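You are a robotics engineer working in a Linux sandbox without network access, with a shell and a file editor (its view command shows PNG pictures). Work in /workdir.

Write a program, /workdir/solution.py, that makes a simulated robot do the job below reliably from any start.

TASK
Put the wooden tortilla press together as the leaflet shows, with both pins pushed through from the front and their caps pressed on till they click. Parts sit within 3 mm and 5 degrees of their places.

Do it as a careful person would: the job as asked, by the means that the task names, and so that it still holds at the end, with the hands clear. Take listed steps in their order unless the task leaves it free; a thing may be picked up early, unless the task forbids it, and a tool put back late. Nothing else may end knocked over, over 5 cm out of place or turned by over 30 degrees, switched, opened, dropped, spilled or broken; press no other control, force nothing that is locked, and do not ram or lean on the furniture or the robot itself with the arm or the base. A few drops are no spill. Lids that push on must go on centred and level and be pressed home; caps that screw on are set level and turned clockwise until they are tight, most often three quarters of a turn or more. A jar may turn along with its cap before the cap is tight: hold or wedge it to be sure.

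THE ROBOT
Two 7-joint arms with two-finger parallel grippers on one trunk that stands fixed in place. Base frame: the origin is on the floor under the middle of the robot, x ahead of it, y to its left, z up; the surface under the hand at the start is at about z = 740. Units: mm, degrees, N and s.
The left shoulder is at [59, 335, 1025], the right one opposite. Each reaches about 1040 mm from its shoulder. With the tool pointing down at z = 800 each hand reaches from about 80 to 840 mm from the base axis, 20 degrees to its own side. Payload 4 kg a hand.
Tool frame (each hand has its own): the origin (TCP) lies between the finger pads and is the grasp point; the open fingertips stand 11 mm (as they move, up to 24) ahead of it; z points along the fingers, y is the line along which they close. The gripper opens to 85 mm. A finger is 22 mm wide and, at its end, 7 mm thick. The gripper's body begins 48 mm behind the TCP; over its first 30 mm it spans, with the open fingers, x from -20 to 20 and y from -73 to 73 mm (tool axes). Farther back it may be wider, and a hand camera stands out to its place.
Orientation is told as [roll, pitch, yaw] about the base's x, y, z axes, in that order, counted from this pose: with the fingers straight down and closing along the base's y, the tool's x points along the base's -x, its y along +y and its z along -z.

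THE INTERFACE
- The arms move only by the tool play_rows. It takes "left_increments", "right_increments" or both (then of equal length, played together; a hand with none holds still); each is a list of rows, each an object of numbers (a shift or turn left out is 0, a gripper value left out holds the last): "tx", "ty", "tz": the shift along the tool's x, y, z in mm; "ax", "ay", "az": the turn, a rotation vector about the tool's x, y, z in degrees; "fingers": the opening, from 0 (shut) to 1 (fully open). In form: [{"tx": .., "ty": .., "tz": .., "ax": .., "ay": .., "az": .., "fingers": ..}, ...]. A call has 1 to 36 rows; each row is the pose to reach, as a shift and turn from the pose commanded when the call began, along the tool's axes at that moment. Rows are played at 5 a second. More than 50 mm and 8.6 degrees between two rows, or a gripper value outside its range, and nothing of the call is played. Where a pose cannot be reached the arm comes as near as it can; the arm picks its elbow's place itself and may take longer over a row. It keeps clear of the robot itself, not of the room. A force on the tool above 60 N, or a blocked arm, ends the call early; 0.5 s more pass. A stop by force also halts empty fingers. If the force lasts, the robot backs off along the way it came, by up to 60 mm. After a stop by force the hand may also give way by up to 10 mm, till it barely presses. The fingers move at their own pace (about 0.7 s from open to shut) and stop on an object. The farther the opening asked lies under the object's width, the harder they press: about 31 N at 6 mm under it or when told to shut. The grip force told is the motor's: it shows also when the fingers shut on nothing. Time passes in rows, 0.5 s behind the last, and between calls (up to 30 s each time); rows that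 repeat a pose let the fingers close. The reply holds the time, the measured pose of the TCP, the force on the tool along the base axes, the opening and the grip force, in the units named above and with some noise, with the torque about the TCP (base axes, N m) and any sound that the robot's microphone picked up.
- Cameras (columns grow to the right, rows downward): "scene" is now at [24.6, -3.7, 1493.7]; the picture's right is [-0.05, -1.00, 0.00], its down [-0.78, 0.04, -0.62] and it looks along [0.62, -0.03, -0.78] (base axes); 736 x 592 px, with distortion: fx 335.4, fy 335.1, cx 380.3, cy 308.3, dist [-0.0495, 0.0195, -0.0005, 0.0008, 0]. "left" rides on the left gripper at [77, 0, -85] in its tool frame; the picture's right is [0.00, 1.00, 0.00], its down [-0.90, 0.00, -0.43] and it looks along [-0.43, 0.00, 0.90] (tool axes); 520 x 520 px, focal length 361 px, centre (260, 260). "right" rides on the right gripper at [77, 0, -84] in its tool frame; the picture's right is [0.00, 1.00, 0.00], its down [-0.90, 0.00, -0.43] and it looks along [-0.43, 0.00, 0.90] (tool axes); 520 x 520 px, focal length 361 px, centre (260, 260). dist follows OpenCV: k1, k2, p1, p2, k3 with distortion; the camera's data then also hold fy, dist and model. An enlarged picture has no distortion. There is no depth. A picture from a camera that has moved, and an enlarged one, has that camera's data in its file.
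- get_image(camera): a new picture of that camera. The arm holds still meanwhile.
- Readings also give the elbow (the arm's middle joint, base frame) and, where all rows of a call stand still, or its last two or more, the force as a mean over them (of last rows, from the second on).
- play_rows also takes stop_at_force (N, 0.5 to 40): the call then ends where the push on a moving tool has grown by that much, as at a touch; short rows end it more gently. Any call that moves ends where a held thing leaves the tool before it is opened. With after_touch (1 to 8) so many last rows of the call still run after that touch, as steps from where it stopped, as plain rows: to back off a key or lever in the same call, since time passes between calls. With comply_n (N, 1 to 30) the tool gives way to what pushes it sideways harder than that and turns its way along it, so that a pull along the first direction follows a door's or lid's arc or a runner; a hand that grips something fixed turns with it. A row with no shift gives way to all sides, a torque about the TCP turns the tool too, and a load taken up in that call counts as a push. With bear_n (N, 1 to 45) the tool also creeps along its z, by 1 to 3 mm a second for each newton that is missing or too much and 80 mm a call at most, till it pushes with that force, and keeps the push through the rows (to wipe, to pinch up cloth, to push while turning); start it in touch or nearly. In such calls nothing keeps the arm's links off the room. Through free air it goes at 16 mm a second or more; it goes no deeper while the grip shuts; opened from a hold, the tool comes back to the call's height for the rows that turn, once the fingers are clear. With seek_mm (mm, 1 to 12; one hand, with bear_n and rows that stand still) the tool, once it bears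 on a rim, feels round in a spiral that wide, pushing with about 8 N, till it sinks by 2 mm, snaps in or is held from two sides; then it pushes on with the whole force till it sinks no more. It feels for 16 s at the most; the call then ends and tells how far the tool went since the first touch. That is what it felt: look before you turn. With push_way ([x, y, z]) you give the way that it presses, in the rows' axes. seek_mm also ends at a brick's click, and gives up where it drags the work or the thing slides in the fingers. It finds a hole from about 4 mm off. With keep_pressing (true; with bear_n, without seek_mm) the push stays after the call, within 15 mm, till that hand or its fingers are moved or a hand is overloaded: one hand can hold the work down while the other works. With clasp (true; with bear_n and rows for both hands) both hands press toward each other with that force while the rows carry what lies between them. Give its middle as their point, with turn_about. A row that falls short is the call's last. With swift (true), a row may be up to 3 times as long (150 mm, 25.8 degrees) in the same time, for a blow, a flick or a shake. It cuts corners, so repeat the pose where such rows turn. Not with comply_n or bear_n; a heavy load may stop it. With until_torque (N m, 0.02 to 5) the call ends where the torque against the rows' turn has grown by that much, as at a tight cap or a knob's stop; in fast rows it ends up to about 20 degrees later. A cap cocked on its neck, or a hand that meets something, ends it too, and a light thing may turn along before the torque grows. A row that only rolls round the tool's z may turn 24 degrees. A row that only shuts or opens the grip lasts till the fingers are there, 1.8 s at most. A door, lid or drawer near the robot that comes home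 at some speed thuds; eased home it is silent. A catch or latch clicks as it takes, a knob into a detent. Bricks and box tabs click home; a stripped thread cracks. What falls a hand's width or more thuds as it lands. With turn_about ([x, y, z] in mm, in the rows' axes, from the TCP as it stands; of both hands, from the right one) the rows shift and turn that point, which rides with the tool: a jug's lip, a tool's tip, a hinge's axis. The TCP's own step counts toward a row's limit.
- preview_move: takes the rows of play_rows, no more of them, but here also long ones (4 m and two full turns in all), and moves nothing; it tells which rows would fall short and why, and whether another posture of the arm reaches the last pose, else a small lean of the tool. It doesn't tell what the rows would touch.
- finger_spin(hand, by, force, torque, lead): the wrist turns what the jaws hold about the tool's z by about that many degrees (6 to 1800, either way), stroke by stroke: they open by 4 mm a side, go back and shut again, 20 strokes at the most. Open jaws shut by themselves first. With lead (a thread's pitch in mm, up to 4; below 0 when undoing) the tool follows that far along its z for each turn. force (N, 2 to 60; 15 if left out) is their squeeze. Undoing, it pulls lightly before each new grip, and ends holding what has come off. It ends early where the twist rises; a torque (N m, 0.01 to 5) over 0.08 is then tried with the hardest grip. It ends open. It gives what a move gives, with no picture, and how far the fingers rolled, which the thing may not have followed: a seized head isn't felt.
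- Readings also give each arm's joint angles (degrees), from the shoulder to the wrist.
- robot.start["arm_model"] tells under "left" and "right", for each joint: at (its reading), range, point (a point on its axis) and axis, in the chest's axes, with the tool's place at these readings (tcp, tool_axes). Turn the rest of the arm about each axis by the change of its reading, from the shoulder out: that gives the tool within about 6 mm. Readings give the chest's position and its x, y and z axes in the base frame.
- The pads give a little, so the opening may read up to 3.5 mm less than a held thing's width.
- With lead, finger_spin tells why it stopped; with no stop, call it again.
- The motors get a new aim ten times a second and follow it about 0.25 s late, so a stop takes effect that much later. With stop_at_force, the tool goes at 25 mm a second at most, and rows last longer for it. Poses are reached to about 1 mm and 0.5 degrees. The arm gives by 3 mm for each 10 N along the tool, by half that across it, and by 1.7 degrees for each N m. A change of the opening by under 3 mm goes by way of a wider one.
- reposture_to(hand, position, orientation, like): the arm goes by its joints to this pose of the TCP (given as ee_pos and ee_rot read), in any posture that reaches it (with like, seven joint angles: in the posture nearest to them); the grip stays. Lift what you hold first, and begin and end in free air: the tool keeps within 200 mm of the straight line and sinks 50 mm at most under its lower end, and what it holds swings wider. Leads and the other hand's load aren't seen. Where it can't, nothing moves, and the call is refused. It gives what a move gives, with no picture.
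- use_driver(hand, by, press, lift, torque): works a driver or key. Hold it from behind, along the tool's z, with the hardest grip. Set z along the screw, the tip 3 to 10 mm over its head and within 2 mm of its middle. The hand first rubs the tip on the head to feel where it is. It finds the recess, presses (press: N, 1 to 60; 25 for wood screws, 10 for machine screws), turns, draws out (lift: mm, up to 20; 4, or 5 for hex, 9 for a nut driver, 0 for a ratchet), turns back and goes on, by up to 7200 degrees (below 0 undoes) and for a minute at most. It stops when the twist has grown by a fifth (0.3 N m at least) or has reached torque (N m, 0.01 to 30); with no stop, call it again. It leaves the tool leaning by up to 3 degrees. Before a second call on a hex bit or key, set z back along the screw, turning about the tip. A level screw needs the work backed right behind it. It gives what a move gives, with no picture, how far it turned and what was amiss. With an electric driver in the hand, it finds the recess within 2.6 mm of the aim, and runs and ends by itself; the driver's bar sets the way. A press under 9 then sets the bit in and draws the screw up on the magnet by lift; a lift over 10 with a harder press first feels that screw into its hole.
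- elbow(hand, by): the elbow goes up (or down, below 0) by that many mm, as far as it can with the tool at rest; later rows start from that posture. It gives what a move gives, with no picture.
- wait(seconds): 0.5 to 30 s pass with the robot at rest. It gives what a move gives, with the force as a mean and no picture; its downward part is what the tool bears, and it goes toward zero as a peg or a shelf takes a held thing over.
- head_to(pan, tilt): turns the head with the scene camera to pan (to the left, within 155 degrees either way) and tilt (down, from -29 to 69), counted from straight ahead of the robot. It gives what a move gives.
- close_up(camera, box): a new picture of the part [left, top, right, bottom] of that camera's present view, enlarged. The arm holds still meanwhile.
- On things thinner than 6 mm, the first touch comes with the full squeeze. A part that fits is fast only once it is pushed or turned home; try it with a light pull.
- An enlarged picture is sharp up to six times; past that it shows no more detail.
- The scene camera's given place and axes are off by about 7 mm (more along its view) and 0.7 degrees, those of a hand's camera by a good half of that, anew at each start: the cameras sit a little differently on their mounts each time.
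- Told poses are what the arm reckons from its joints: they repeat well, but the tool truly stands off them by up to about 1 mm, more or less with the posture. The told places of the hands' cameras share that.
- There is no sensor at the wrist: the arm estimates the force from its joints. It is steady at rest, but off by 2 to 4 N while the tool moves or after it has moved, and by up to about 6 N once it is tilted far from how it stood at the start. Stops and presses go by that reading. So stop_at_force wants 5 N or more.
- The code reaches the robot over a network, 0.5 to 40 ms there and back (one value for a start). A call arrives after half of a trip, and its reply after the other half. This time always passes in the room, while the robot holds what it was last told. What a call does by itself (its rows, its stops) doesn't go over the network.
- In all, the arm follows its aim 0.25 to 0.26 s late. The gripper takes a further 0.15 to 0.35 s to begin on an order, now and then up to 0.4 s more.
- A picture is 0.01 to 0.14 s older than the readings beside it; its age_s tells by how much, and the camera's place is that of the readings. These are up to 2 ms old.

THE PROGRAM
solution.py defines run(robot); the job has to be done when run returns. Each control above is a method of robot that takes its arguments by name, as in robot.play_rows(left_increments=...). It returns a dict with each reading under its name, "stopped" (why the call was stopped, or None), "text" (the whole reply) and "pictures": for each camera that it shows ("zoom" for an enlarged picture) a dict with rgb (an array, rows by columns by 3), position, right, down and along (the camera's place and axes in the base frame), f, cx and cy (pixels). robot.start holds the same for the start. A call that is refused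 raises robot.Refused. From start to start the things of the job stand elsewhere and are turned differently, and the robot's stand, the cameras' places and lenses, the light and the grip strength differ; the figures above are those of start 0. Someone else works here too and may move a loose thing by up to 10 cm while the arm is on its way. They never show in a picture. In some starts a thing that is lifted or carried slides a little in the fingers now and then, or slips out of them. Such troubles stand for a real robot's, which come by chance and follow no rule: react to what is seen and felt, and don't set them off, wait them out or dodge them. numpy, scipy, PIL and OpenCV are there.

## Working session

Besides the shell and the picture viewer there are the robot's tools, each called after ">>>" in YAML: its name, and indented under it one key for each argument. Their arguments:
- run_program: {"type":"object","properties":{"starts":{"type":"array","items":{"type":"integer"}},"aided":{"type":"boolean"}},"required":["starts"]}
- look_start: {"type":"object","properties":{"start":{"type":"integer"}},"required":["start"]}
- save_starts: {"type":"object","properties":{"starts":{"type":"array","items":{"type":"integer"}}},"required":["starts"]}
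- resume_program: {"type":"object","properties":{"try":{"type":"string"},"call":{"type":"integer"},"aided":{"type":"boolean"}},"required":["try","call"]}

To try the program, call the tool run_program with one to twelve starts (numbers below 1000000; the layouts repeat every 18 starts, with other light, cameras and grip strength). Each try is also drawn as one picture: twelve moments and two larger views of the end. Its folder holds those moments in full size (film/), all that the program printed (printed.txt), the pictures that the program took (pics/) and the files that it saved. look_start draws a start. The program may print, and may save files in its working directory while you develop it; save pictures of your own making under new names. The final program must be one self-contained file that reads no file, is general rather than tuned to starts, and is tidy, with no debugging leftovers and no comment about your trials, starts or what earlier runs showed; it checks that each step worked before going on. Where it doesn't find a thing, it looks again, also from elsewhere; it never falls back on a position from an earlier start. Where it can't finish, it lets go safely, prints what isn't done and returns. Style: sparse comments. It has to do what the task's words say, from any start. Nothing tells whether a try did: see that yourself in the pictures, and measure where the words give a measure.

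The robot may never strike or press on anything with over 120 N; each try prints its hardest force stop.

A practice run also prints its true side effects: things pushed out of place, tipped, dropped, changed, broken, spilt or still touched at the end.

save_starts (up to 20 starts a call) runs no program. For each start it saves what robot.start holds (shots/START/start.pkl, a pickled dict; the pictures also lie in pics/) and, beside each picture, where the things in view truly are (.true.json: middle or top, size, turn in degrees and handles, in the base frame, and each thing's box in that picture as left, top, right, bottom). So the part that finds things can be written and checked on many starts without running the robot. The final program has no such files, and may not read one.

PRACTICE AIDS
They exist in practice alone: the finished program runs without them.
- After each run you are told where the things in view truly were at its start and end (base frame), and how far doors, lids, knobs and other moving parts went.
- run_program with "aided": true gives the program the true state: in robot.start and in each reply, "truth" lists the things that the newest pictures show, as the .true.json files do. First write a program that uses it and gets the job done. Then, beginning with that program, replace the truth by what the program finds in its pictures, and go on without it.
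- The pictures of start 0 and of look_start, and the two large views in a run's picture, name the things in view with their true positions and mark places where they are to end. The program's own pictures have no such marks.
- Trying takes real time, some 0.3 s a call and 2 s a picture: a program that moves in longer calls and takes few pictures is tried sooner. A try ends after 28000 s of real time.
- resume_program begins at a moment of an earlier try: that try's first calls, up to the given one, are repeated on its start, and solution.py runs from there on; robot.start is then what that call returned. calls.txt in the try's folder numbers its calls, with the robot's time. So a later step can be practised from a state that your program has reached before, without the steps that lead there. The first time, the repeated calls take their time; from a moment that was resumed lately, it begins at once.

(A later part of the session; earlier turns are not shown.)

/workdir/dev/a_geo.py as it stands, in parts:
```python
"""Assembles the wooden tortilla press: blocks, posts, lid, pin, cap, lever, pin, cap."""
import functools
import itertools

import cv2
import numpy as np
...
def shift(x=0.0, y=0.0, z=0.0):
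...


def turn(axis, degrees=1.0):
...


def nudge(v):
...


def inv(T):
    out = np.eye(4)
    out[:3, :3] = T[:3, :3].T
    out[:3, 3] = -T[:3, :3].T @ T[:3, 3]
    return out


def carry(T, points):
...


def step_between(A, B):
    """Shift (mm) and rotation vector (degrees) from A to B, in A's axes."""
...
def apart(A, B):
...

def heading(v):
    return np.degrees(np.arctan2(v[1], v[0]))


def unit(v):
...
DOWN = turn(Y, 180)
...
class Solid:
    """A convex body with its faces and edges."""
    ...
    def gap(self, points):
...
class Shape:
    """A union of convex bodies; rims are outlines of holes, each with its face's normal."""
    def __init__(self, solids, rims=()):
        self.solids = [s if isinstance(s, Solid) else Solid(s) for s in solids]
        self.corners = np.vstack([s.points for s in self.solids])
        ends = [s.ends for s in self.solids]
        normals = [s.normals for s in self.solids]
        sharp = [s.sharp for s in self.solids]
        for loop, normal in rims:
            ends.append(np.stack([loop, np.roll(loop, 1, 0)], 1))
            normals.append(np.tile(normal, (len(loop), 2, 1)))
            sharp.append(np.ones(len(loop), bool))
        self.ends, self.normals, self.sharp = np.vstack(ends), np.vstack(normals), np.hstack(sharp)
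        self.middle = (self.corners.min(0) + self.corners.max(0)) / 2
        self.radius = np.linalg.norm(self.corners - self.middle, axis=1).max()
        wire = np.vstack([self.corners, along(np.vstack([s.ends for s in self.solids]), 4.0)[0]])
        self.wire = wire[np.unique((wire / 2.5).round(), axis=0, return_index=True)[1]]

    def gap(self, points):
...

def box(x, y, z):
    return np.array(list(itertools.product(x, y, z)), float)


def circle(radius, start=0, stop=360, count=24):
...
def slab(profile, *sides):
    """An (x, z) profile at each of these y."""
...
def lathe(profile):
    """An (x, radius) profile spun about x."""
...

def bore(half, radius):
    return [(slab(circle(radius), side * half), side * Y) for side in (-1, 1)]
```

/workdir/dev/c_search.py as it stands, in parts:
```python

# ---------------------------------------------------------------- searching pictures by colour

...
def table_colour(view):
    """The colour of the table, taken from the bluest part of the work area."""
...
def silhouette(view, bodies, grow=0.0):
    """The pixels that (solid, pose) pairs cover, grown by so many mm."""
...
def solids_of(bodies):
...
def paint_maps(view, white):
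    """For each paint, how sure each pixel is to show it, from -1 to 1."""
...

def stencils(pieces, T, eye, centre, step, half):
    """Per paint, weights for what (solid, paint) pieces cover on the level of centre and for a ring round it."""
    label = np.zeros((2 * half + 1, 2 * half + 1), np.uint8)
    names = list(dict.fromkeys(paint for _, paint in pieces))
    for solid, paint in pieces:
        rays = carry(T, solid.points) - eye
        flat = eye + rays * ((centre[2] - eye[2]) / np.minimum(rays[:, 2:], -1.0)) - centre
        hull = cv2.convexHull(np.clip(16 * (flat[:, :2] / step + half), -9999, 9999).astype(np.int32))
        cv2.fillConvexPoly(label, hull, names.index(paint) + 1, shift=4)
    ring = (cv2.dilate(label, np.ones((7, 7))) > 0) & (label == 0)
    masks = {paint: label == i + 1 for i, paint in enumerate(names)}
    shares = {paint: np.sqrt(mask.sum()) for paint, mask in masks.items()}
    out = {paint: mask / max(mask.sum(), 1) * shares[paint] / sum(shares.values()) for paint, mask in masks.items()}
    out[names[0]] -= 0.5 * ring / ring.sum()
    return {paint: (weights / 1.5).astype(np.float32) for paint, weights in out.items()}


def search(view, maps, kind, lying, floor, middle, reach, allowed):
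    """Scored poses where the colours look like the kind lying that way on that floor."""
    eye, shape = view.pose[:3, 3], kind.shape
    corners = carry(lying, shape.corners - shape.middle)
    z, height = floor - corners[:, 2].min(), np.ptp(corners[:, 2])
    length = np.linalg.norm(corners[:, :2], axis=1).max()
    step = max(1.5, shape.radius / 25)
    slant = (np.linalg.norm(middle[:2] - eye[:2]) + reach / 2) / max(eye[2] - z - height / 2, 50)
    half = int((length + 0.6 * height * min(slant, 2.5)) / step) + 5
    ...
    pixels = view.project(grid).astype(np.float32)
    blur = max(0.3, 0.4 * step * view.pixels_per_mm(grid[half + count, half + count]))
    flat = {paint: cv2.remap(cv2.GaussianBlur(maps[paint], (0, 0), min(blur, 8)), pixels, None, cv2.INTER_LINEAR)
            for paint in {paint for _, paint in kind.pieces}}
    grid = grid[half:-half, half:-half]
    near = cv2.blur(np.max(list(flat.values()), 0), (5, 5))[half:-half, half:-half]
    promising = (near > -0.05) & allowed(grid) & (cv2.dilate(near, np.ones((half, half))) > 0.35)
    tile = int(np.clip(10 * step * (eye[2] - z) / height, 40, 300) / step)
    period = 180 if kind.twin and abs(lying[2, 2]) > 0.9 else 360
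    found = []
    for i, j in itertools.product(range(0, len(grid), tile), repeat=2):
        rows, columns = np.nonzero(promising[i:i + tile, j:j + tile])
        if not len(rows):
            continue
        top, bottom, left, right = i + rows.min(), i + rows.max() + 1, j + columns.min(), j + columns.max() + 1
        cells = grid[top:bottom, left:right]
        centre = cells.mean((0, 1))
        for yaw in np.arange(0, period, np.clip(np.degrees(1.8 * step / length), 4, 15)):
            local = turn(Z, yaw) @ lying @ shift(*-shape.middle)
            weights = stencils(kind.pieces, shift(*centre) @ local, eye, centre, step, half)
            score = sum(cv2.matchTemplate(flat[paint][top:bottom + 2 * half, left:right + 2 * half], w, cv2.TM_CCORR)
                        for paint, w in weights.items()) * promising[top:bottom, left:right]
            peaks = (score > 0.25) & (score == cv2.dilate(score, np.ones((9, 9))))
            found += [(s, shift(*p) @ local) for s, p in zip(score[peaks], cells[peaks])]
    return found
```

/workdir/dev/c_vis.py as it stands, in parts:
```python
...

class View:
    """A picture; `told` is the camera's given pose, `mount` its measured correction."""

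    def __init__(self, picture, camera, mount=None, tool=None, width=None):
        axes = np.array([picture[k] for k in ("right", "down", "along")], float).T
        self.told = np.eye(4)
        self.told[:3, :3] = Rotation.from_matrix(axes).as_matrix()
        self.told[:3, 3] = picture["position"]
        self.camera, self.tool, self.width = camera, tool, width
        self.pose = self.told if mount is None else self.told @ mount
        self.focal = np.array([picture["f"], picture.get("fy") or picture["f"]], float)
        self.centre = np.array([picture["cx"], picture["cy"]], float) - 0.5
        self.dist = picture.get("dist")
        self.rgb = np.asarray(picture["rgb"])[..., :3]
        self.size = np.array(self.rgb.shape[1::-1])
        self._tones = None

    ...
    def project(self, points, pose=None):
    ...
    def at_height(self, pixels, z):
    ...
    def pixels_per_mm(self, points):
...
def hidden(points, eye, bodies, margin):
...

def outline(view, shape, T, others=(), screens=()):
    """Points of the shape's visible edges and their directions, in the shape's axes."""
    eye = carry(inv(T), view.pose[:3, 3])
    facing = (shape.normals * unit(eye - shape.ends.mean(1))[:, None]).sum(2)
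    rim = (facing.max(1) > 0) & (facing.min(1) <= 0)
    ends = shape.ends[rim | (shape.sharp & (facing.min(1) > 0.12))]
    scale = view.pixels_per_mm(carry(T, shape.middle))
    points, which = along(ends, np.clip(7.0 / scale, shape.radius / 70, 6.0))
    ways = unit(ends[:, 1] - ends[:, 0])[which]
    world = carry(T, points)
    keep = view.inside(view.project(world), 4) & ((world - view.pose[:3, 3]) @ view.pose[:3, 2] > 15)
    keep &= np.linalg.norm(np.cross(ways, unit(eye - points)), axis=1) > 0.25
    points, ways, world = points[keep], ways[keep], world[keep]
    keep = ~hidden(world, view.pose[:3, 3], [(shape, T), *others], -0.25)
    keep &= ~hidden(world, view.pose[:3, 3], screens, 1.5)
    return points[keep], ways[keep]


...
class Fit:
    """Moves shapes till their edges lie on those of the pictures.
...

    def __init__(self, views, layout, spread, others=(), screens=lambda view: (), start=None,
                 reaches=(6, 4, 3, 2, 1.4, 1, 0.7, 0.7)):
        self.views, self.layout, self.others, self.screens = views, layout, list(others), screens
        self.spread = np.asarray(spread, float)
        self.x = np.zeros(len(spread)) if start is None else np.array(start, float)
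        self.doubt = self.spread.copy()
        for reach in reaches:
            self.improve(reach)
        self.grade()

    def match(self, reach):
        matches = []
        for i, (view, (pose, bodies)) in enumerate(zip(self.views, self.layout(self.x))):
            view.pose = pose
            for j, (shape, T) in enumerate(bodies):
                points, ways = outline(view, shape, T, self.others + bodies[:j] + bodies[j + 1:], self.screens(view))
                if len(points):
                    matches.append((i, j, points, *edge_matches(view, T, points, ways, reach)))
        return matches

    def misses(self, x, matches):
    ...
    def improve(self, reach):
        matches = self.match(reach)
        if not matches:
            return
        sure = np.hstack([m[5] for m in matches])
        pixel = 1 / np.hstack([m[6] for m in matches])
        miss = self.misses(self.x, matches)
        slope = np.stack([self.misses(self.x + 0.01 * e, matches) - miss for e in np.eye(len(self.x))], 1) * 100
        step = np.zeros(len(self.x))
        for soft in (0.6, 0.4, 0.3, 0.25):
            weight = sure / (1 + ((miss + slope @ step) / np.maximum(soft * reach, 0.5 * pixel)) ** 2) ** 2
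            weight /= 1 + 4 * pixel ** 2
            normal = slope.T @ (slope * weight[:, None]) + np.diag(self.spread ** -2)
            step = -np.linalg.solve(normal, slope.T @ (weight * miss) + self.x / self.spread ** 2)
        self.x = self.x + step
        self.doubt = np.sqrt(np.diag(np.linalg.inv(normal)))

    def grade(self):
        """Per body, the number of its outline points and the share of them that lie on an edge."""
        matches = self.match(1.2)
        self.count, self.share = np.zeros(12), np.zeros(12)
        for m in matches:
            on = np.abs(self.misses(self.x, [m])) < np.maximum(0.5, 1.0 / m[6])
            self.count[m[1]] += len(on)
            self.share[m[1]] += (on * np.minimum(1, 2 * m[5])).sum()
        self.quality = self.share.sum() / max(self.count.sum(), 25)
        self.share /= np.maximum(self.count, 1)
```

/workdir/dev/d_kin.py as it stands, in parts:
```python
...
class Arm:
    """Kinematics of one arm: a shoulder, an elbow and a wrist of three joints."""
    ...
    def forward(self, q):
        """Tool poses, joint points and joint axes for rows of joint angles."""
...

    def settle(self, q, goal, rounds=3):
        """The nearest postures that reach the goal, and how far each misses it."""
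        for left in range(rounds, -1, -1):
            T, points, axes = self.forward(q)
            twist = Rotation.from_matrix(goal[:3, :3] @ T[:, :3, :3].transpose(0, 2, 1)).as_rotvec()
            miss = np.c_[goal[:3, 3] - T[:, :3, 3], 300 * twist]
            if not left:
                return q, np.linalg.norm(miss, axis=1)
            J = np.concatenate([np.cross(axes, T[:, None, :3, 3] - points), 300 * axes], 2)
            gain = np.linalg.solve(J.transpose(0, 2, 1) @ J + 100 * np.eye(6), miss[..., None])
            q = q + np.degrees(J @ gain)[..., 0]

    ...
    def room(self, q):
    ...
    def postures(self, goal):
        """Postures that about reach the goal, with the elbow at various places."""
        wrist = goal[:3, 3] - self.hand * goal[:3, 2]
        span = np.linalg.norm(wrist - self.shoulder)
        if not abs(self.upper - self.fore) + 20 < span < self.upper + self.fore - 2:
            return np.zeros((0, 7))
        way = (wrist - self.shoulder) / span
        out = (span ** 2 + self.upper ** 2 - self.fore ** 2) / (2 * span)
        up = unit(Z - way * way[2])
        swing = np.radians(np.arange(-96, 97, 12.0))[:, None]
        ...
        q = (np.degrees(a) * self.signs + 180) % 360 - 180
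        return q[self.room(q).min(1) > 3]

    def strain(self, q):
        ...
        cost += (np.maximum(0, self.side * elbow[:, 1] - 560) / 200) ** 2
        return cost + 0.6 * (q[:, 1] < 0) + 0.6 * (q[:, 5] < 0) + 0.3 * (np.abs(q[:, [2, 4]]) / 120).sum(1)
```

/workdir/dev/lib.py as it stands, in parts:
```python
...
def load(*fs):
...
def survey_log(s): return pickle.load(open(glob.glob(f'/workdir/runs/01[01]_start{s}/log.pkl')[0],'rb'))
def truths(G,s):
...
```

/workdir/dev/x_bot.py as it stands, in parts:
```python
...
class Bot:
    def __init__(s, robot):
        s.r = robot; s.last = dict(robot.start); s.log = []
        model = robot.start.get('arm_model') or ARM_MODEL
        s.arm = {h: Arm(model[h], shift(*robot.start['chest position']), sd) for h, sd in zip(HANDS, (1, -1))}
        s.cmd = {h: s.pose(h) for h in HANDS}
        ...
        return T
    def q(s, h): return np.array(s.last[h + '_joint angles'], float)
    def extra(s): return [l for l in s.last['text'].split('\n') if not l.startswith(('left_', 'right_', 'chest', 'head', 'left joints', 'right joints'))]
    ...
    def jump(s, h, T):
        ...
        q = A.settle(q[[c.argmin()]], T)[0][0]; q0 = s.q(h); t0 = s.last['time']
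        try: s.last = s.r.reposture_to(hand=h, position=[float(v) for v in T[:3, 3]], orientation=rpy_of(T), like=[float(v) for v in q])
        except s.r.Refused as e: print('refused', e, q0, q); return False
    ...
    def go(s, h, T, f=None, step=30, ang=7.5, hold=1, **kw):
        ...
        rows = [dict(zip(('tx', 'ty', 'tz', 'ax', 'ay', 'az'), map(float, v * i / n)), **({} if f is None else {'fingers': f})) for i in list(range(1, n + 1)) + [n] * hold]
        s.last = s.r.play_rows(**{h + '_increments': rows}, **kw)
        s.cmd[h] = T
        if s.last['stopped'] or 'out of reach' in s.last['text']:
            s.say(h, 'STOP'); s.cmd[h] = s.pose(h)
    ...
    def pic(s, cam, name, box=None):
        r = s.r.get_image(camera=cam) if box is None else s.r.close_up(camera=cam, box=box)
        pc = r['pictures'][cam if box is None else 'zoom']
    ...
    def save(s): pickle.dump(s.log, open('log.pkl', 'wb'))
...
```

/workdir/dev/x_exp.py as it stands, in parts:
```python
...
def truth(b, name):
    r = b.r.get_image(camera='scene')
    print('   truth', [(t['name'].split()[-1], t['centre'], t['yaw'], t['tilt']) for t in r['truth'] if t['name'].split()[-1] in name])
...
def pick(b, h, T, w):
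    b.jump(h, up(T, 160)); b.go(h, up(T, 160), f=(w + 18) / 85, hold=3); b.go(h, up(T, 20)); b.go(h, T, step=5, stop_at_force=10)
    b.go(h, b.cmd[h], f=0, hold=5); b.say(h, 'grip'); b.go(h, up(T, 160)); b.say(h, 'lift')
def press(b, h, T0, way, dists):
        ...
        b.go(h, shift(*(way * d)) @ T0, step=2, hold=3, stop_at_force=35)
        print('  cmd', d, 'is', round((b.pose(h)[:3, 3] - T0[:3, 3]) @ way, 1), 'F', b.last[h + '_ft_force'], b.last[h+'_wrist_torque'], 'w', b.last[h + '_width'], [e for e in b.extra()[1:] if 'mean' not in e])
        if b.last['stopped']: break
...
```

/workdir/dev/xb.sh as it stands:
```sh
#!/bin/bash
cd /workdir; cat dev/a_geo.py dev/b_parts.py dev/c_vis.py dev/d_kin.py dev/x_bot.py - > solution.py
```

View /tmp/a.png

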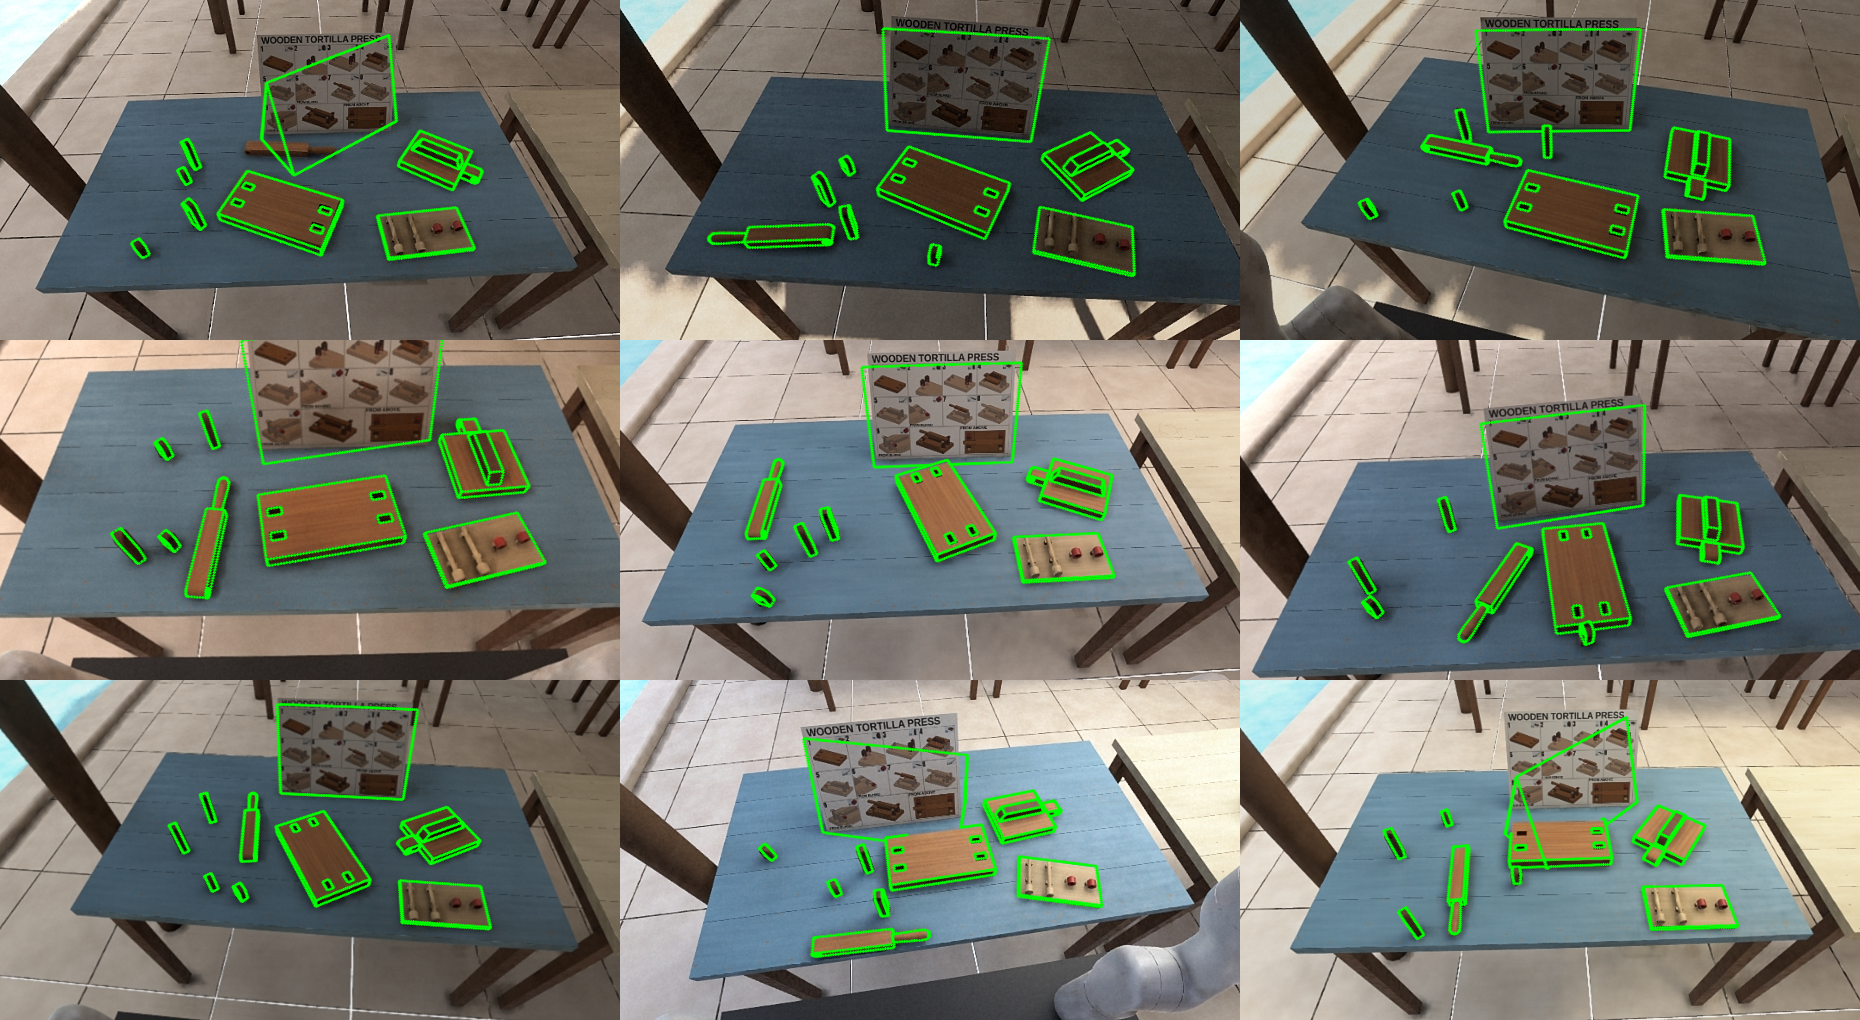

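```bash
cd /workdir/dev; python - <<'E'
s=open('c_search.py').read()
a=s.index('def stencils'); b=s.index('def search')
s=s[:a]+'''def stencils(pieces, T, eye, centre, step, half):
    """Per paint, weights for what the (solid, paint) pieces cover on the level of centre; and for a ring round it."""
    label = np.zeros((2 * half + 1, 2 * half + 1), np.uint8)
    names = list(dict.fromkeys(paint for _, paint in pieces))
    for solid, paint in pieces:
        rays = carry(T, solid.points) - eye
        flat = eye + rays * ((centre[2] - eye[2]) / np.minimum(rays[:, 2:], -1.0)) - centre
        hull = cv2.convexHull(np.clip(16 * (flat[:, :2] / step + half), -9999, 9999).astype(np.int32))
        cv2.fillConvexPoly(label, hull, names.index(paint) + 1, shift=4)
    ring = (cv2.dilate(label, np.ones((7, 7))) > 0) & (label == 0)
    masks = {paint: np.float32(label == i + 1) for i, paint in enumerate(names)}
    total = sum(np.sqrt(mask.sum()) for mask in masks.values())
    inside = {paint: mask / (np.sqrt(mask.sum() + 1) * total) for paint, mask in masks.items()}
    return inside, np.float32(ring / ring.sum())


'''+s[b:]
s=s.replace('''            weights = stencils(kind.pieces, shift(*centre) @ local, eye, centre, step, half)
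            score = sum(cv2.matchTemplate(flat[paint][top:bottom + 2 * half, left:right + 2 * half], w, cv2.TM_CCORR)
                        for paint, w in weights.items()) * promising[top:bottom, left:right]
            peaks = (score > 0.25) & (score == cv2.dilate(score, np.ones((9, 9))))
''','''            inside, ring = stencils(kind.pieces, shift(*centre) @ local, eye, centre, step, half)
            score = sum(cv2.matchTemplate(patches[paint], weights, cv2.TM_CCORR) for paint, weights in inside.items())
            score -= cv2.matchTemplate(np.maximum(patches[kind.pieces[0][1]], 0), ring, cv2.TM_CCORR)
            score *= promising[top:bottom, left:right]
            peaks = (score > 0.1) & (score == cv2.dilate(score, np.ones((9, 9))))
''')
s=s.replace('''        centre = cells.mean((0, 1))
''','''        centre = cells.mean((0, 1))
        patches = {paint: m[top:bottom + 2 * half, left:right + 2 * half] for paint, m in flat.items()}
''')
s=s.replace('''    period = 180 if kind.twin and abs(lying[2, 2]) > 0.9 else 360
''','''    period = min([360] + [abs(heading(R[:3, 0])) for R in (lying @ S @ inv(lying) for S in kind.alike[1:])
                          if R[2, 2] > 0.99])
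''')
s=s.replace("np.arange(0, period, np.clip","np.arange(0, period - 1, np.clip")
open('c_search.py','w').write(s)

s=open('a_geo.py').read()
s=s.replace('import functools\nimport itertools\n','import functools\nimport itertools\nfrom collections import Counter, namedtuple\n')
s=s.replace('''def inv(T):''','''def about(point, motion):
    return shift(*point) @ motion @ shift(*-np.asarray(point))


def inv(T):''')
s=s.replace('''def heading(v):''','''def tween(poses, mm, degrees=6.0):
    """Poses on straight lines from the first of these through the others, without the first."""
    out = []
    for A, B in itertools.pairwise(poses):
        v = step_between(A, B)
        count = int(max(np.linalg.norm(v[:3]) / mm, np.linalg.norm(v[3:]) / degrees)) + 1
        out += [A @ nudge(v * (i + 1) / count) for i in range(count)]
    return out


def heading(v):''')
s=s.replace('''def box(x, y, z):''','''def clearance(a, A, b, B, enough=15.0):
    """The gap between two shapes at these poses, as far as it is under `enough`."""
    D = inv(B) @ A
    if np.linalg.norm(carry(D, a.middle) - b.middle) > a.radius + b.radius + enough:
        return enough
    for one, other, T in ((a, b, D), (b, a, inv(D))):
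        points = carry(T, one.wire)
        points = points[((points > other.low - enough) & (points < other.high + enough)).all(1)]
        if len(points):
            enough = min(enough, other.gap(points).min())
    return enough


def box(x, y, z):''')
s=s.replace('''        self.middle = (self.corners.min(0) + self.corners.max(0)) / 2
''','''        self.low, self.high = self.corners.min(0), self.corners.max(0)
        self.middle = (self.low + self.high) / 2
''')
s=s.replace('''def bore(half, radius):''','''def rod(radius, *heights):
    return np.array([(x, y, z) for x, y in circle(radius, count=12) for z in heights])


def bore(half, radius):''')
open('a_geo.py','w').write(s)
E
cat > b_parts.py <<'E'


# ---------------------------------------------------------------- the robot's own shape

def fingertip(width):
    return 11 + 13 * np.sqrt(1 - (min(width, 85) / 85.5) ** 2)


@functools.cache
def gripper(width):
    """Pads, their links and the palm in the tool's axes, at an opening in whole mm."""
    tip, w = fingertip(width), width / 2
    pad = box((-11, 11), (w, w + 7), (tip - 38, tip))
    back = np.vstack([box((-8, 8), (w + 6, w + 8), (tip - 17,)), box((-8, 8), (w + 6, w + 20), (tip - 44,))])
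    inner = np.vstack([box((-20, 20), (w + 1, w + 15), (tip - 39,)), box((-20, 20), (7, 20), (-77,))])
    outer = np.vstack([box((-14, 14), (w + 8, w + 31), (tip - 45,)), box((-14, 14), (30, 68 + w / 8), (-58, -90))])
    fingers = [part * (1, side, 1) for part in (pad, back, inner, outer) for side in (-1, 1)]
    return Shape(fingers + [box((-20, 20), (-20, 20), (-48, -78))])


def hand_balls(width):
    """Balls (x, y, z, radius) that roughly fill the hand."""
    w = width / 2
    paired = [(0, w + 4, fingertip(width) - 10, 13), (0, w + 12, -18, 23), (0, 46 + w / 4, -58, 32), (58, 24, -155, 33)]
    single = [(0, 0, -80, 42), (0, 0, -120, 44), (76, 0, -97, 28), (-44, 0, -95, 28)]
    wrist = [(0, 0, z, 50) for z in range(-160, -320, -50)]
    return np.array(paired + [(x, -y, z, r) for x, y, z, r in paired] + single + wrist, float)


WRIST = Shape([rod(39, -62, -142), rod(47, -142, -310), box((40, 97), (-16, 16), (-116, -78)),
               box((0, 86), (-47, 47), (-172, -138)), box((-58, -38), (-15, 15), (-118, -72))])
UPPER_ARM, FOREARM = Shape([rod(58, -55, 475)]), Shape([rod(52, -50, 364)])
TRUNK = Shape([box((-100, 140), (-420, 420), (800, 895)), box((-100, 110), (-90, 90), (895, 1560))])


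# ---------------------------------------------------------------- the things of the job, in mm

TABLE = 740.0
MORTISE_X, MORTISE_Y = 114.3, 30.0
SAME = np.eye(4)

Grip = namedtuple("Grip", "pose width cost")


def grips(axis, width, spots, angles=range(0, 360, 15)):
    """For each way to come at a part while closing along its axis, the grips at (point, depth, cost) spots."""
    ways = [turn(axis, angle) @ turn(Z, heading(axis) - 90) @ DOWN @ turn(Z, side)
            for angle in angles for side in (0, 180)]
    return [[Grip(shift(*point) @ way @ shift(0, 0, depth - fingertip(width)), width, cost)
             for point, depth, cost in spots] for way in ways]


class Kind:
    """A sort of thing: how it looks, can lie and can be held; `key` is the spot to watch while it is fitted."""

    def __init__(self, name, shape, paints, alike=(), lyings=(SAME,), families=(), key=(0, 0, 0), marks=()):
        self.name, self.shape, self.lyings, self.families, self.key = name, shape, lyings, families, key
        self.pieces = list(zip(shape.solids, paints.split())) + list(marks)
        self.alike = [SAME, *alike]
        self.round = len(alike) > 1


def upright(name, foot, families):
    body = slab([*circle(15, 0, 180, 13), (-15, 2 - foot), (15, 2 - foot)], -9, 9)
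    shape = Shape([np.vstack([body, box((-13, 13), (-7, 7), (-foot,))])], bore(9, 5.75))
    return Kind(name, shape, "dark", [turn(Z, 180)], [SAME, turn(Y, 90), turn(X, 90)], families, (0, 0, -foot))


def round_spots(*xs):
    return [((x, 0, 0), depth, cost + 0.1 * i) for i, x in enumerate(xs) for depth, cost in ((8, 0), (5.5, 0.1), (3, 0.6))]


# Bored parts have their origin in the bore, which runs along y; pins and caps point along x.
MORTISES = [(box((-15.25, 15.25), (-9.25, 9.25), (0,))[[0, 1, 3, 2]] + centre, Z)
            for centre in box((-MORTISE_X, MORTISE_X), (-MORTISE_Y, MORTISE_Y), (0,))]
BASE = Kind("base", Shape([box((-145, 145), (-80, 80), (-30, 0))], MORTISES), "wood", [turn(Z, 180)])
BLOCK = upright("hinge block", 34.3,
                grips(Y, 18, [((0, 0, 0), 9, 0), ((0, 0, 0), 5.5, 0.1), ((0, 0, 0), 2, 0.4), ((0, 0, -12), 5, 0.4)])
                + grips(X, 30, [((0, 0, 0), 9.5, 0.9), ((0, 0, -14), 6, 0.5), ((0, 0, -14), 0, 0.9)]))
POST = upright("lever post", 88.3,
               grips(Y, 18, [((0, 0, -8), 11, 0), ((0, 0, -8), 6, 0.1), ((0, 0, -16), 2, 0.4)])
               + grips(X, 30, [((0, 0, -10), 11, 0.3), ((0, 0, -16), 5, 0.4), ((0, 0, -16), 0, 0.8)]))
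LID = Kind("lid", Shape([box((40, 212), (-80, 80), (-12, 12)),
                         slab([*circle(12, 90, 270, 13), (40, -12), (40, 12)], -20, 20),
                         slab([(50, 12), (65, 40.5), (185, 40.5), (200, 12)], -16, 16)], bore(20, 5.5)),
           "wood wood dark", key=(0, 0, 12),
           families=grips(Y, 32, [((120, 0, 28), 13, 0), ((120, 0, 28), 8, 0.1), ((120, 0, 30), 6, 0.5)], range(-60, 61, 10)))
LEVER = Kind("lever", Shape([slab([*circle(13, 90, 270, 13), (183, -13), (183, 13)], -19.9, 19.9),
                             lathe([(183, 9.7), (250, 12.5), (266, 11.5), (272, 7)])], bore(19.9, 5.5)),
             "wood wood", [turn(X, 180)], [SAME, turn(X, 90)],
             grips(Y, 40, [((110, 0, 0), 10, 0), ((110, 0, 0), 6, 0.1), ((110, 0, 0), 3, 0.5)]))
ROLLS = [turn(X, angle) for angle in range(15, 360, 15)]
PIN = Kind("pin", Shape([lathe([(-22, 9), (-20, 11), (-2, 11), (0, 9)]), lathe([(0, 5), (89, 5), (92, 3)])]),
           "pale pale", ROLLS, [turn(Y, 3.8), turn(Y, -90)],
           grips(Y, 22, round_spots(-14, -16.5, -19), range(-75, 76, 15)), (92, 0, 0))
CAP = Kind("cap", Shape([lathe([(0, 11), (18, 11), (21, 7.8)])], [(lathe([(0, 6.5)]), -X)]),
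           "red", ROLLS, [SAME, turn(Y, 90), turn(Y, -90)],
           grips(Y, 22, round_spots(13.5, 16), range(-75, 76, 15)), (-12, 0, 0))
CRADLES = {PIN: [shift(-35, 85, 21), shift(-35, 30, 21)], CAP: [shift(-10.5, -30.5, 21), shift(-10.5, -85.5, 21)]}
REST = Kind("pin rest", Shape([box((-62.5, 62.5), (-110, 110), (0, 10))]), "pale",
            marks=[(Solid(carry(T, CAP.shape.corners)), "red") for T in CRADLES[CAP]])
LEAFLET = Kind("leaflet", Shape([slab([(-96.5, 0), (0, 265), (96.5, 0)], -210, 210)]), "any", [turn(Z, 180)])
E
cat > e_hand.py <<'E'


# ---------------------------------------------------------------- moving and looking

class Trouble(Exception):
    """A step did not work out; it can be tried again."""


class Link:
    """The robot's controls and its latest readings."""

    def __init__(self, robot):
        self.robot, self.readings = robot, robot.start

    def call(self, control, **arguments):
        try:
            reply = getattr(self.robot, control)(**arguments)
        except self.robot.Refused as refusal:
            raise Trouble(f"{control} was refused: {refusal}") from None
        if "left_ee_pos" in reply:
            self.readings = reply
        return reply


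class Camera:
    """One of the cameras, with what has been measured of its mount and its colours."""

    def __init__(self, link, name, hand=None):
        self.link, self.name, self.hand = link, name, hand
        self.mount = np.eye(4)
        self.first = View(link.robot.start["pictures"][name], self)
        self.white = table_colour(self.first)
        self.seat = self.first.told if hand is None else inv(hand.pose) @ self.first.told

    @property
    def pose(self):
        return (SAME if self.hand is None else self.hand.pose) @ self.seat @ self.mount

    def shoot(self, points=None):
        """A picture, enlarged to show just these points if that gains much."""
        size = self.first.size
        if points is not None:
            pixels = np.clip(self.first.project(points, self.pose), 0, size)
            share = max(((np.ptp(pixels, axis=0) + 16) / size).max(), 0.17)
            if share < 0.7:
                corner = np.clip((pixels.min(0) + pixels.max(0) - share * size) / 2, 0, size - share * size)
                frame = [int(value) for value in (*corner, *(corner + share * size))]
                return View(self.link.call("close_up", camera=self.name, box=frame)["pictures"]["zoom"], self)
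        return View(self.link.call("get_image", camera=self.name)["pictures"][self.name], self)


class Hand:
    """One arm with its gripper and camera."""

    def __init__(self, link, name, side):
        self.link, self.name = link, name
        chest = shift(*link.readings["chest position"])
        self.arm = Arm(link.readings["arm_model"][name], chest, side)
        self.camera = Camera(link, name, self)
        self.load, self.grip = None, None

    @property
    def pose(self):
        T = shift(*self.link.readings[self.name + "_ee_pos"])
        T[:3, :3] = Rotation.from_euler("xyz", self.link.readings[self.name + "_ee_rot"], degrees=True).as_matrix()
        return T @ DOWN

    @property
    def joints(self):
        return np.array(self.link.readings[self.name + "_joint angles"], float)

    @property
    def width(self):
        return float(np.clip(self.link.readings[self.name + "_width"], 0, 85))

    @property
    def force(self):
        return np.array(self.link.readings[self.name + "_ft_force"], float)

    def bodies(self):
        """The gripper, then the rest of the arm."""
        points = self.arm.forward(self.joints[None])[1][0]
        out = [(gripper(round(self.width)), self.pose), (WRIST, self.pose)]
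        for shape, start, end in ((UPPER_ARM, points[1], points[3]), (FOREARM, points[3], points[5])):
            way = unit(end - start)
            out.append((shape, shift(*start) @ turn(unit(np.cross(Z, way)), np.degrees(np.arccos(way[2])))))
        return out

    def balls(self, postures, width=None, load=None):
        """Centres (per posture) and radii of balls that fill the arm and a (shape, pose) load."""
        T, points, _ = self.arm.forward(postures)
        local = hand_balls(self.width if width is None else width)
        if load:
            wire = load[0].wire[np.unique((load[0].wire / 14).round(), axis=0, return_index=True)[1]]
            local = np.vstack([local, np.c_[carry(load[1], wire), np.full(len(wire), 3)]])
        t = np.linspace(0.2, 1, 5)[:, None]
        links = [points[:, [i]] * (1 - t) + points[:, [j]] * t for i, j in ((5, 3), (3, 1))]
        centres = np.concatenate([local[:, :3] @ T[:, :3, :3].transpose(0, 2, 1) + T[:, None, :3, 3], *links], 1)
        return centres, np.r_[local[:, 3], np.full(10, 58)]

    def burden(self):
        return self.load and (self.load.kind.shape, self.load.local)

    def command(self, control, **arguments):
        """Runs a control and notices if the load is lost meanwhile."""
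        reply = self.link.call(control, **arguments)
        if self.load and ("left the tool" in (reply["stopped"] or "") or self.width < self.grip.width - 5):
            thing, self.load = self.load, None
            thing.lose()
            raise Trouble(f"the {thing.kind.name} slipped out of the fingers")
        return reply

    def move(self, *goals, pace=30.0, touch=None):
        """Goes straight through the tool poses, `pace` mm a row; tells whether it was stopped by a touch."""
        poses = tween([self.pose, *goals], pace)
        poses.append(poses[-1])
        self.heard = ""
        for i in range(0, len(poses), 36):
            rows = [dict(zip(("tx", "ty", "tz", "ax", "ay", "az"), map(float, step_between(self.pose, T))))
                    for T in poses[i:i + 36]]
            reply = self.command("play_rows", **{self.name + "_increments": rows},
                                 **({"stop_at_force": touch} if touch else {}))
            self.heard += reply["text"]
            if reply["stopped"] and touch:
                return True
            if reply["stopped"] or "out of reach" in reply["text"]:
                raise Trouble(f"the {self.name} hand did not get there: {reply['stopped'] or 'out of reach'}")
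        return False

    def swing(self, posture, tool=None):
        """Goes to a posture by its joints."""
        tool = self.arm.tool_at(posture) if tool is None else tool
        angles = Rotation.from_matrix((tool @ DOWN)[:3, :3]).as_euler("xyz", degrees=True)
        reply = self.command("reposture_to", hand=self.name, position=tool[:3, 3].tolist(),
                             orientation=angles.tolist(), like=posture.tolist())
        if reply["stopped"]:
            raise Trouble(f"the {self.name} arm was stopped: {reply['stopped']}")

    def open_to(self, width):
        if self.load or abs(self.width - width) > 3:
            self.link.call("play_rows", **{self.name + "_increments": [{"fingers": min(width / 85, 1.0)}] * 2})
        self.load = None

    def seize(self, thing, grip):
        self.link.call("play_rows", **{self.name + "_increments": [{"fingers": 0.0}] * 3})
        if abs(self.width - grip.width) > 3.5:
            self.open_to(max(self.width, grip.width) + 14)
            raise Trouble(f"the fingers missed the {thing.kind.name}")
        self.load, self.grip = thing, grip
        thing.put(self.pose @ inv(grip.pose), self)
E
python - <<'E'
s=open('c_vis.py').read()
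a=s.index('class View'); b=s.index('        self.focal =')
s=s[:a]+'''class View:
    """A picture; `told` is the camera's given pose, `screens` are the robot's parts that may hide things."""

    def __init__(self, picture, camera):
        axes = np.array([picture[k] for k in ("right", "down", "along")], float).T
        self.told = shift(*picture["position"])
        self.told[:3, :3] = Rotation.from_matrix(axes).as_matrix()
        self.camera, self.pose, self.screens = camera, self.told @ camera.mount, []
'''+s[b:]
s=s.replace("def outline(view, shape, T, others=(), screens=()):","def outline(view, shape, T, others=()):")
s=s.replace("hidden(world, view.pose[:3, 3], screens, 1.5)","hidden(world, view.pose[:3, 3], view.screens, 1.5)")
s=s.replace('''    def __init__(self, views, layout, spread, others=(), screens=lambda view: (), start=None,
                 reaches=(6, 4, 3, 2, 1.4, 1, 0.7, 0.7)):
        self.views, self.layout, self.others, self.screens = views, layout, list(others), screens
        self.spread = np.asarray(spread, float)
        self.x = np.zeros(len(spread)) if start is None else np.array(start, float)
        self.doubt = self.spread.copy()
        for reach in reaches:
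            self.improve(reach)
        self.grade()
''','''    def __init__(self, views, layout, spread, others, reach):
        self.views, self.layout, self.others = views, layout, others
        self.spread = np.asarray(spread, float)
        self.x, self.doubt = np.zeros(len(spread)), self.spread
        for within in (*np.geomspace(reach, 0.8, int(3 + 2 * np.log(reach))), 0.7):
            self.improve(within)
        self.grade()
''')
s=s.replace(", self.screens(view))",")")
s=s.replace('''        slope = np.stack([self.misses(self.x + 0.01 * e, matches) - miss for e in np.eye(len(self.x))], 1) * 100
        step = np.zeros(len(self.x))
''','''        free = self.spread > 0
        x, trust = self.x[free], self.spread[free] ** -2
        slope = np.stack([self.misses(self.x + 0.01 * e, matches) - miss for e in np.eye(len(free))[free]], 1) * 100
        step = np.zeros(len(x))
''')
s=s.replace('''np.diag(self.spread ** -2)
            step = -np.linalg.solve(normal, slope.T @ (weight * miss) + self.x / self.spread ** 2)
        self.x = self.x + step
        self.doubt = np.sqrt(np.diag(np.linalg.inv(normal)))
''','''np.diag(trust)
            step = -np.linalg.solve(normal, slope.T @ (weight * miss) + x * trust)
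        self.x[free] += step
        self.doubt[free] = np.sqrt(np.diag(np.linalg.inv(normal)))
''')
s=s.replace("np.zeros(len(spread)), self.spread\n","np.zeros(len(spread)), self.spread.copy()\n")
a=s.index('    def grade')
s=s[:a]+'''    def grade(self):
        """Per view and body, the number of outline points and how many of them lie on an edge."""
        self.count, self.hits = np.zeros((2, len(self.views), len(self.layout(self.x)[0][1])))
        for m in self.match(1.2):
            on = np.abs(self.misses(self.x, [m])) < np.maximum(0.5, 1.0 / m[6])
            self.count[m[:2]], self.hits[m[:2]] = len(on), (on * np.minimum(1, 2 * m[5])).sum()
        self.quality = self.hits.sum() / max(self.count.sum(), 20)
        self.share = self.hits.sum(0) / np.maximum(self.count.sum(0), 15)
'''
open('c_vis.py','w').write(s)
s=open('d_kin.py').read()
s=s.replace('''    def settle(self''','''    def tool_at(self, q):
        return self.forward(q[None])[0][0]

    def settle(self''')
s=s.replace("return q[self.room(q).min(1) > 3]","return q[(self.room(q).min(1) > 3) & (q[:, 5] > 8)]")
s=s.replace("0.6 * (q[:, 1] < 0) + 0.6 * (q[:, 5] < 0) + ","0.6 * (q[:, 1] < 0) + ")
open('d_kin.py','w').write(s)
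E
cat > f_bench.py <<'E'


# ---------------------------------------------------------------- knowing where things are

# How far a pose may be off, in mm along and degrees about x, y and z.
ON_TABLE = (12, 12, 1, 0.2, 0.2, 12)
ANYHOW = (12, 12, 8, 12, 12, 12)
IN_HAND = (3, 0.5, 3, 0.6, 6, 0.6)
IN_MORTISE = (0.4, 0.4, 0.2, 0.4, 0.4, 0.5)
ARM_ERROR = (0.3, 0.3, 0.3, 0.04, 0.04, 0.04)
MOUNT_ERROR = (6, 6, 9, 0.7, 0.7, 0.7)


class Thing:
    """A thing on the table (no parent), in a hand or seated on the base; `local` is None while it is lost."""

    def __init__(self, kind):
        self.kind, self.parent, self.local = kind, None, None
        self.last_seen, self.tumbled = None, False

    @property
    def pose(self):
        return self.local if self.parent is None else self.parent.pose @ self.local

    @property
    def middle(self):
        return carry(self.pose, self.kind.shape.middle)

    @property
    def corners(self):
        return carry(self.pose, self.kind.shape.corners)

    def put(self, pose, parent=None):
        self.parent, self.local = parent, pose if parent is None else inv(parent.pose) @ pose

    def lose(self):
        if self.local is not None:
            self.last_seen = self.middle
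        self.parent, self.local, self.tumbled = None, None, bool(self.kind.families)


def levelled(kind, pose):
    """The pose put flat on the table, with its place and heading kept."""
    x, y, _ = carry(pose, kind.shape.middle)
    lying = min((R @ S for R in kind.lyings for S in kind.alike), key=lambda R: np.linalg.norm(R[2, :3] - pose[2, :3]))
    T = turn(Z, heading((pose @ inv(lying))[:3, 0])) @ lying @ shift(*-kind.shape.middle)
    return shift(x, y, TABLE - carry(T, kind.shape.corners)[:, 2].min()) @ T


def unrolled(pose):
    """The same pose of a round thing, with its y axis level."""
    return pose @ turn(X, np.degrees(np.arctan2(-pose[2, 1], pose[2, 2])))


def nearest_alike(kind, pose, like):
    if kind.round:
        D = inv(pose) @ like
        return pose @ turn(X, np.degrees(np.arctan2(D[2, 1] - D[1, 2], D[1, 1] + D[2, 2])))
    return min((pose @ S for S in kind.alike), key=lambda T: apart(T, like)[1])


def cube(point, half):
    return np.asarray(point) + box(*[(-half, half)] * 3)


class Bench:
    """The things on the table, and the looks that keep their poses true."""

    def __init__(self, robot):
        self.link = Link(robot)
        self.hands = [Hand(self.link, "left", 1), Hand(self.link, "right", -1)]
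        self.scene = Camera(self.link, "scene")
        self.things = [Thing(kind) for kind in (BASE, LID, REST, LEVER, LEAFLET, POST, POST, BLOCK, BLOCK, PIN, PIN, CAP, CAP)]
        self.base, _, self.rest = self.things[:3]
        self.table = None

    def known(self, *but):
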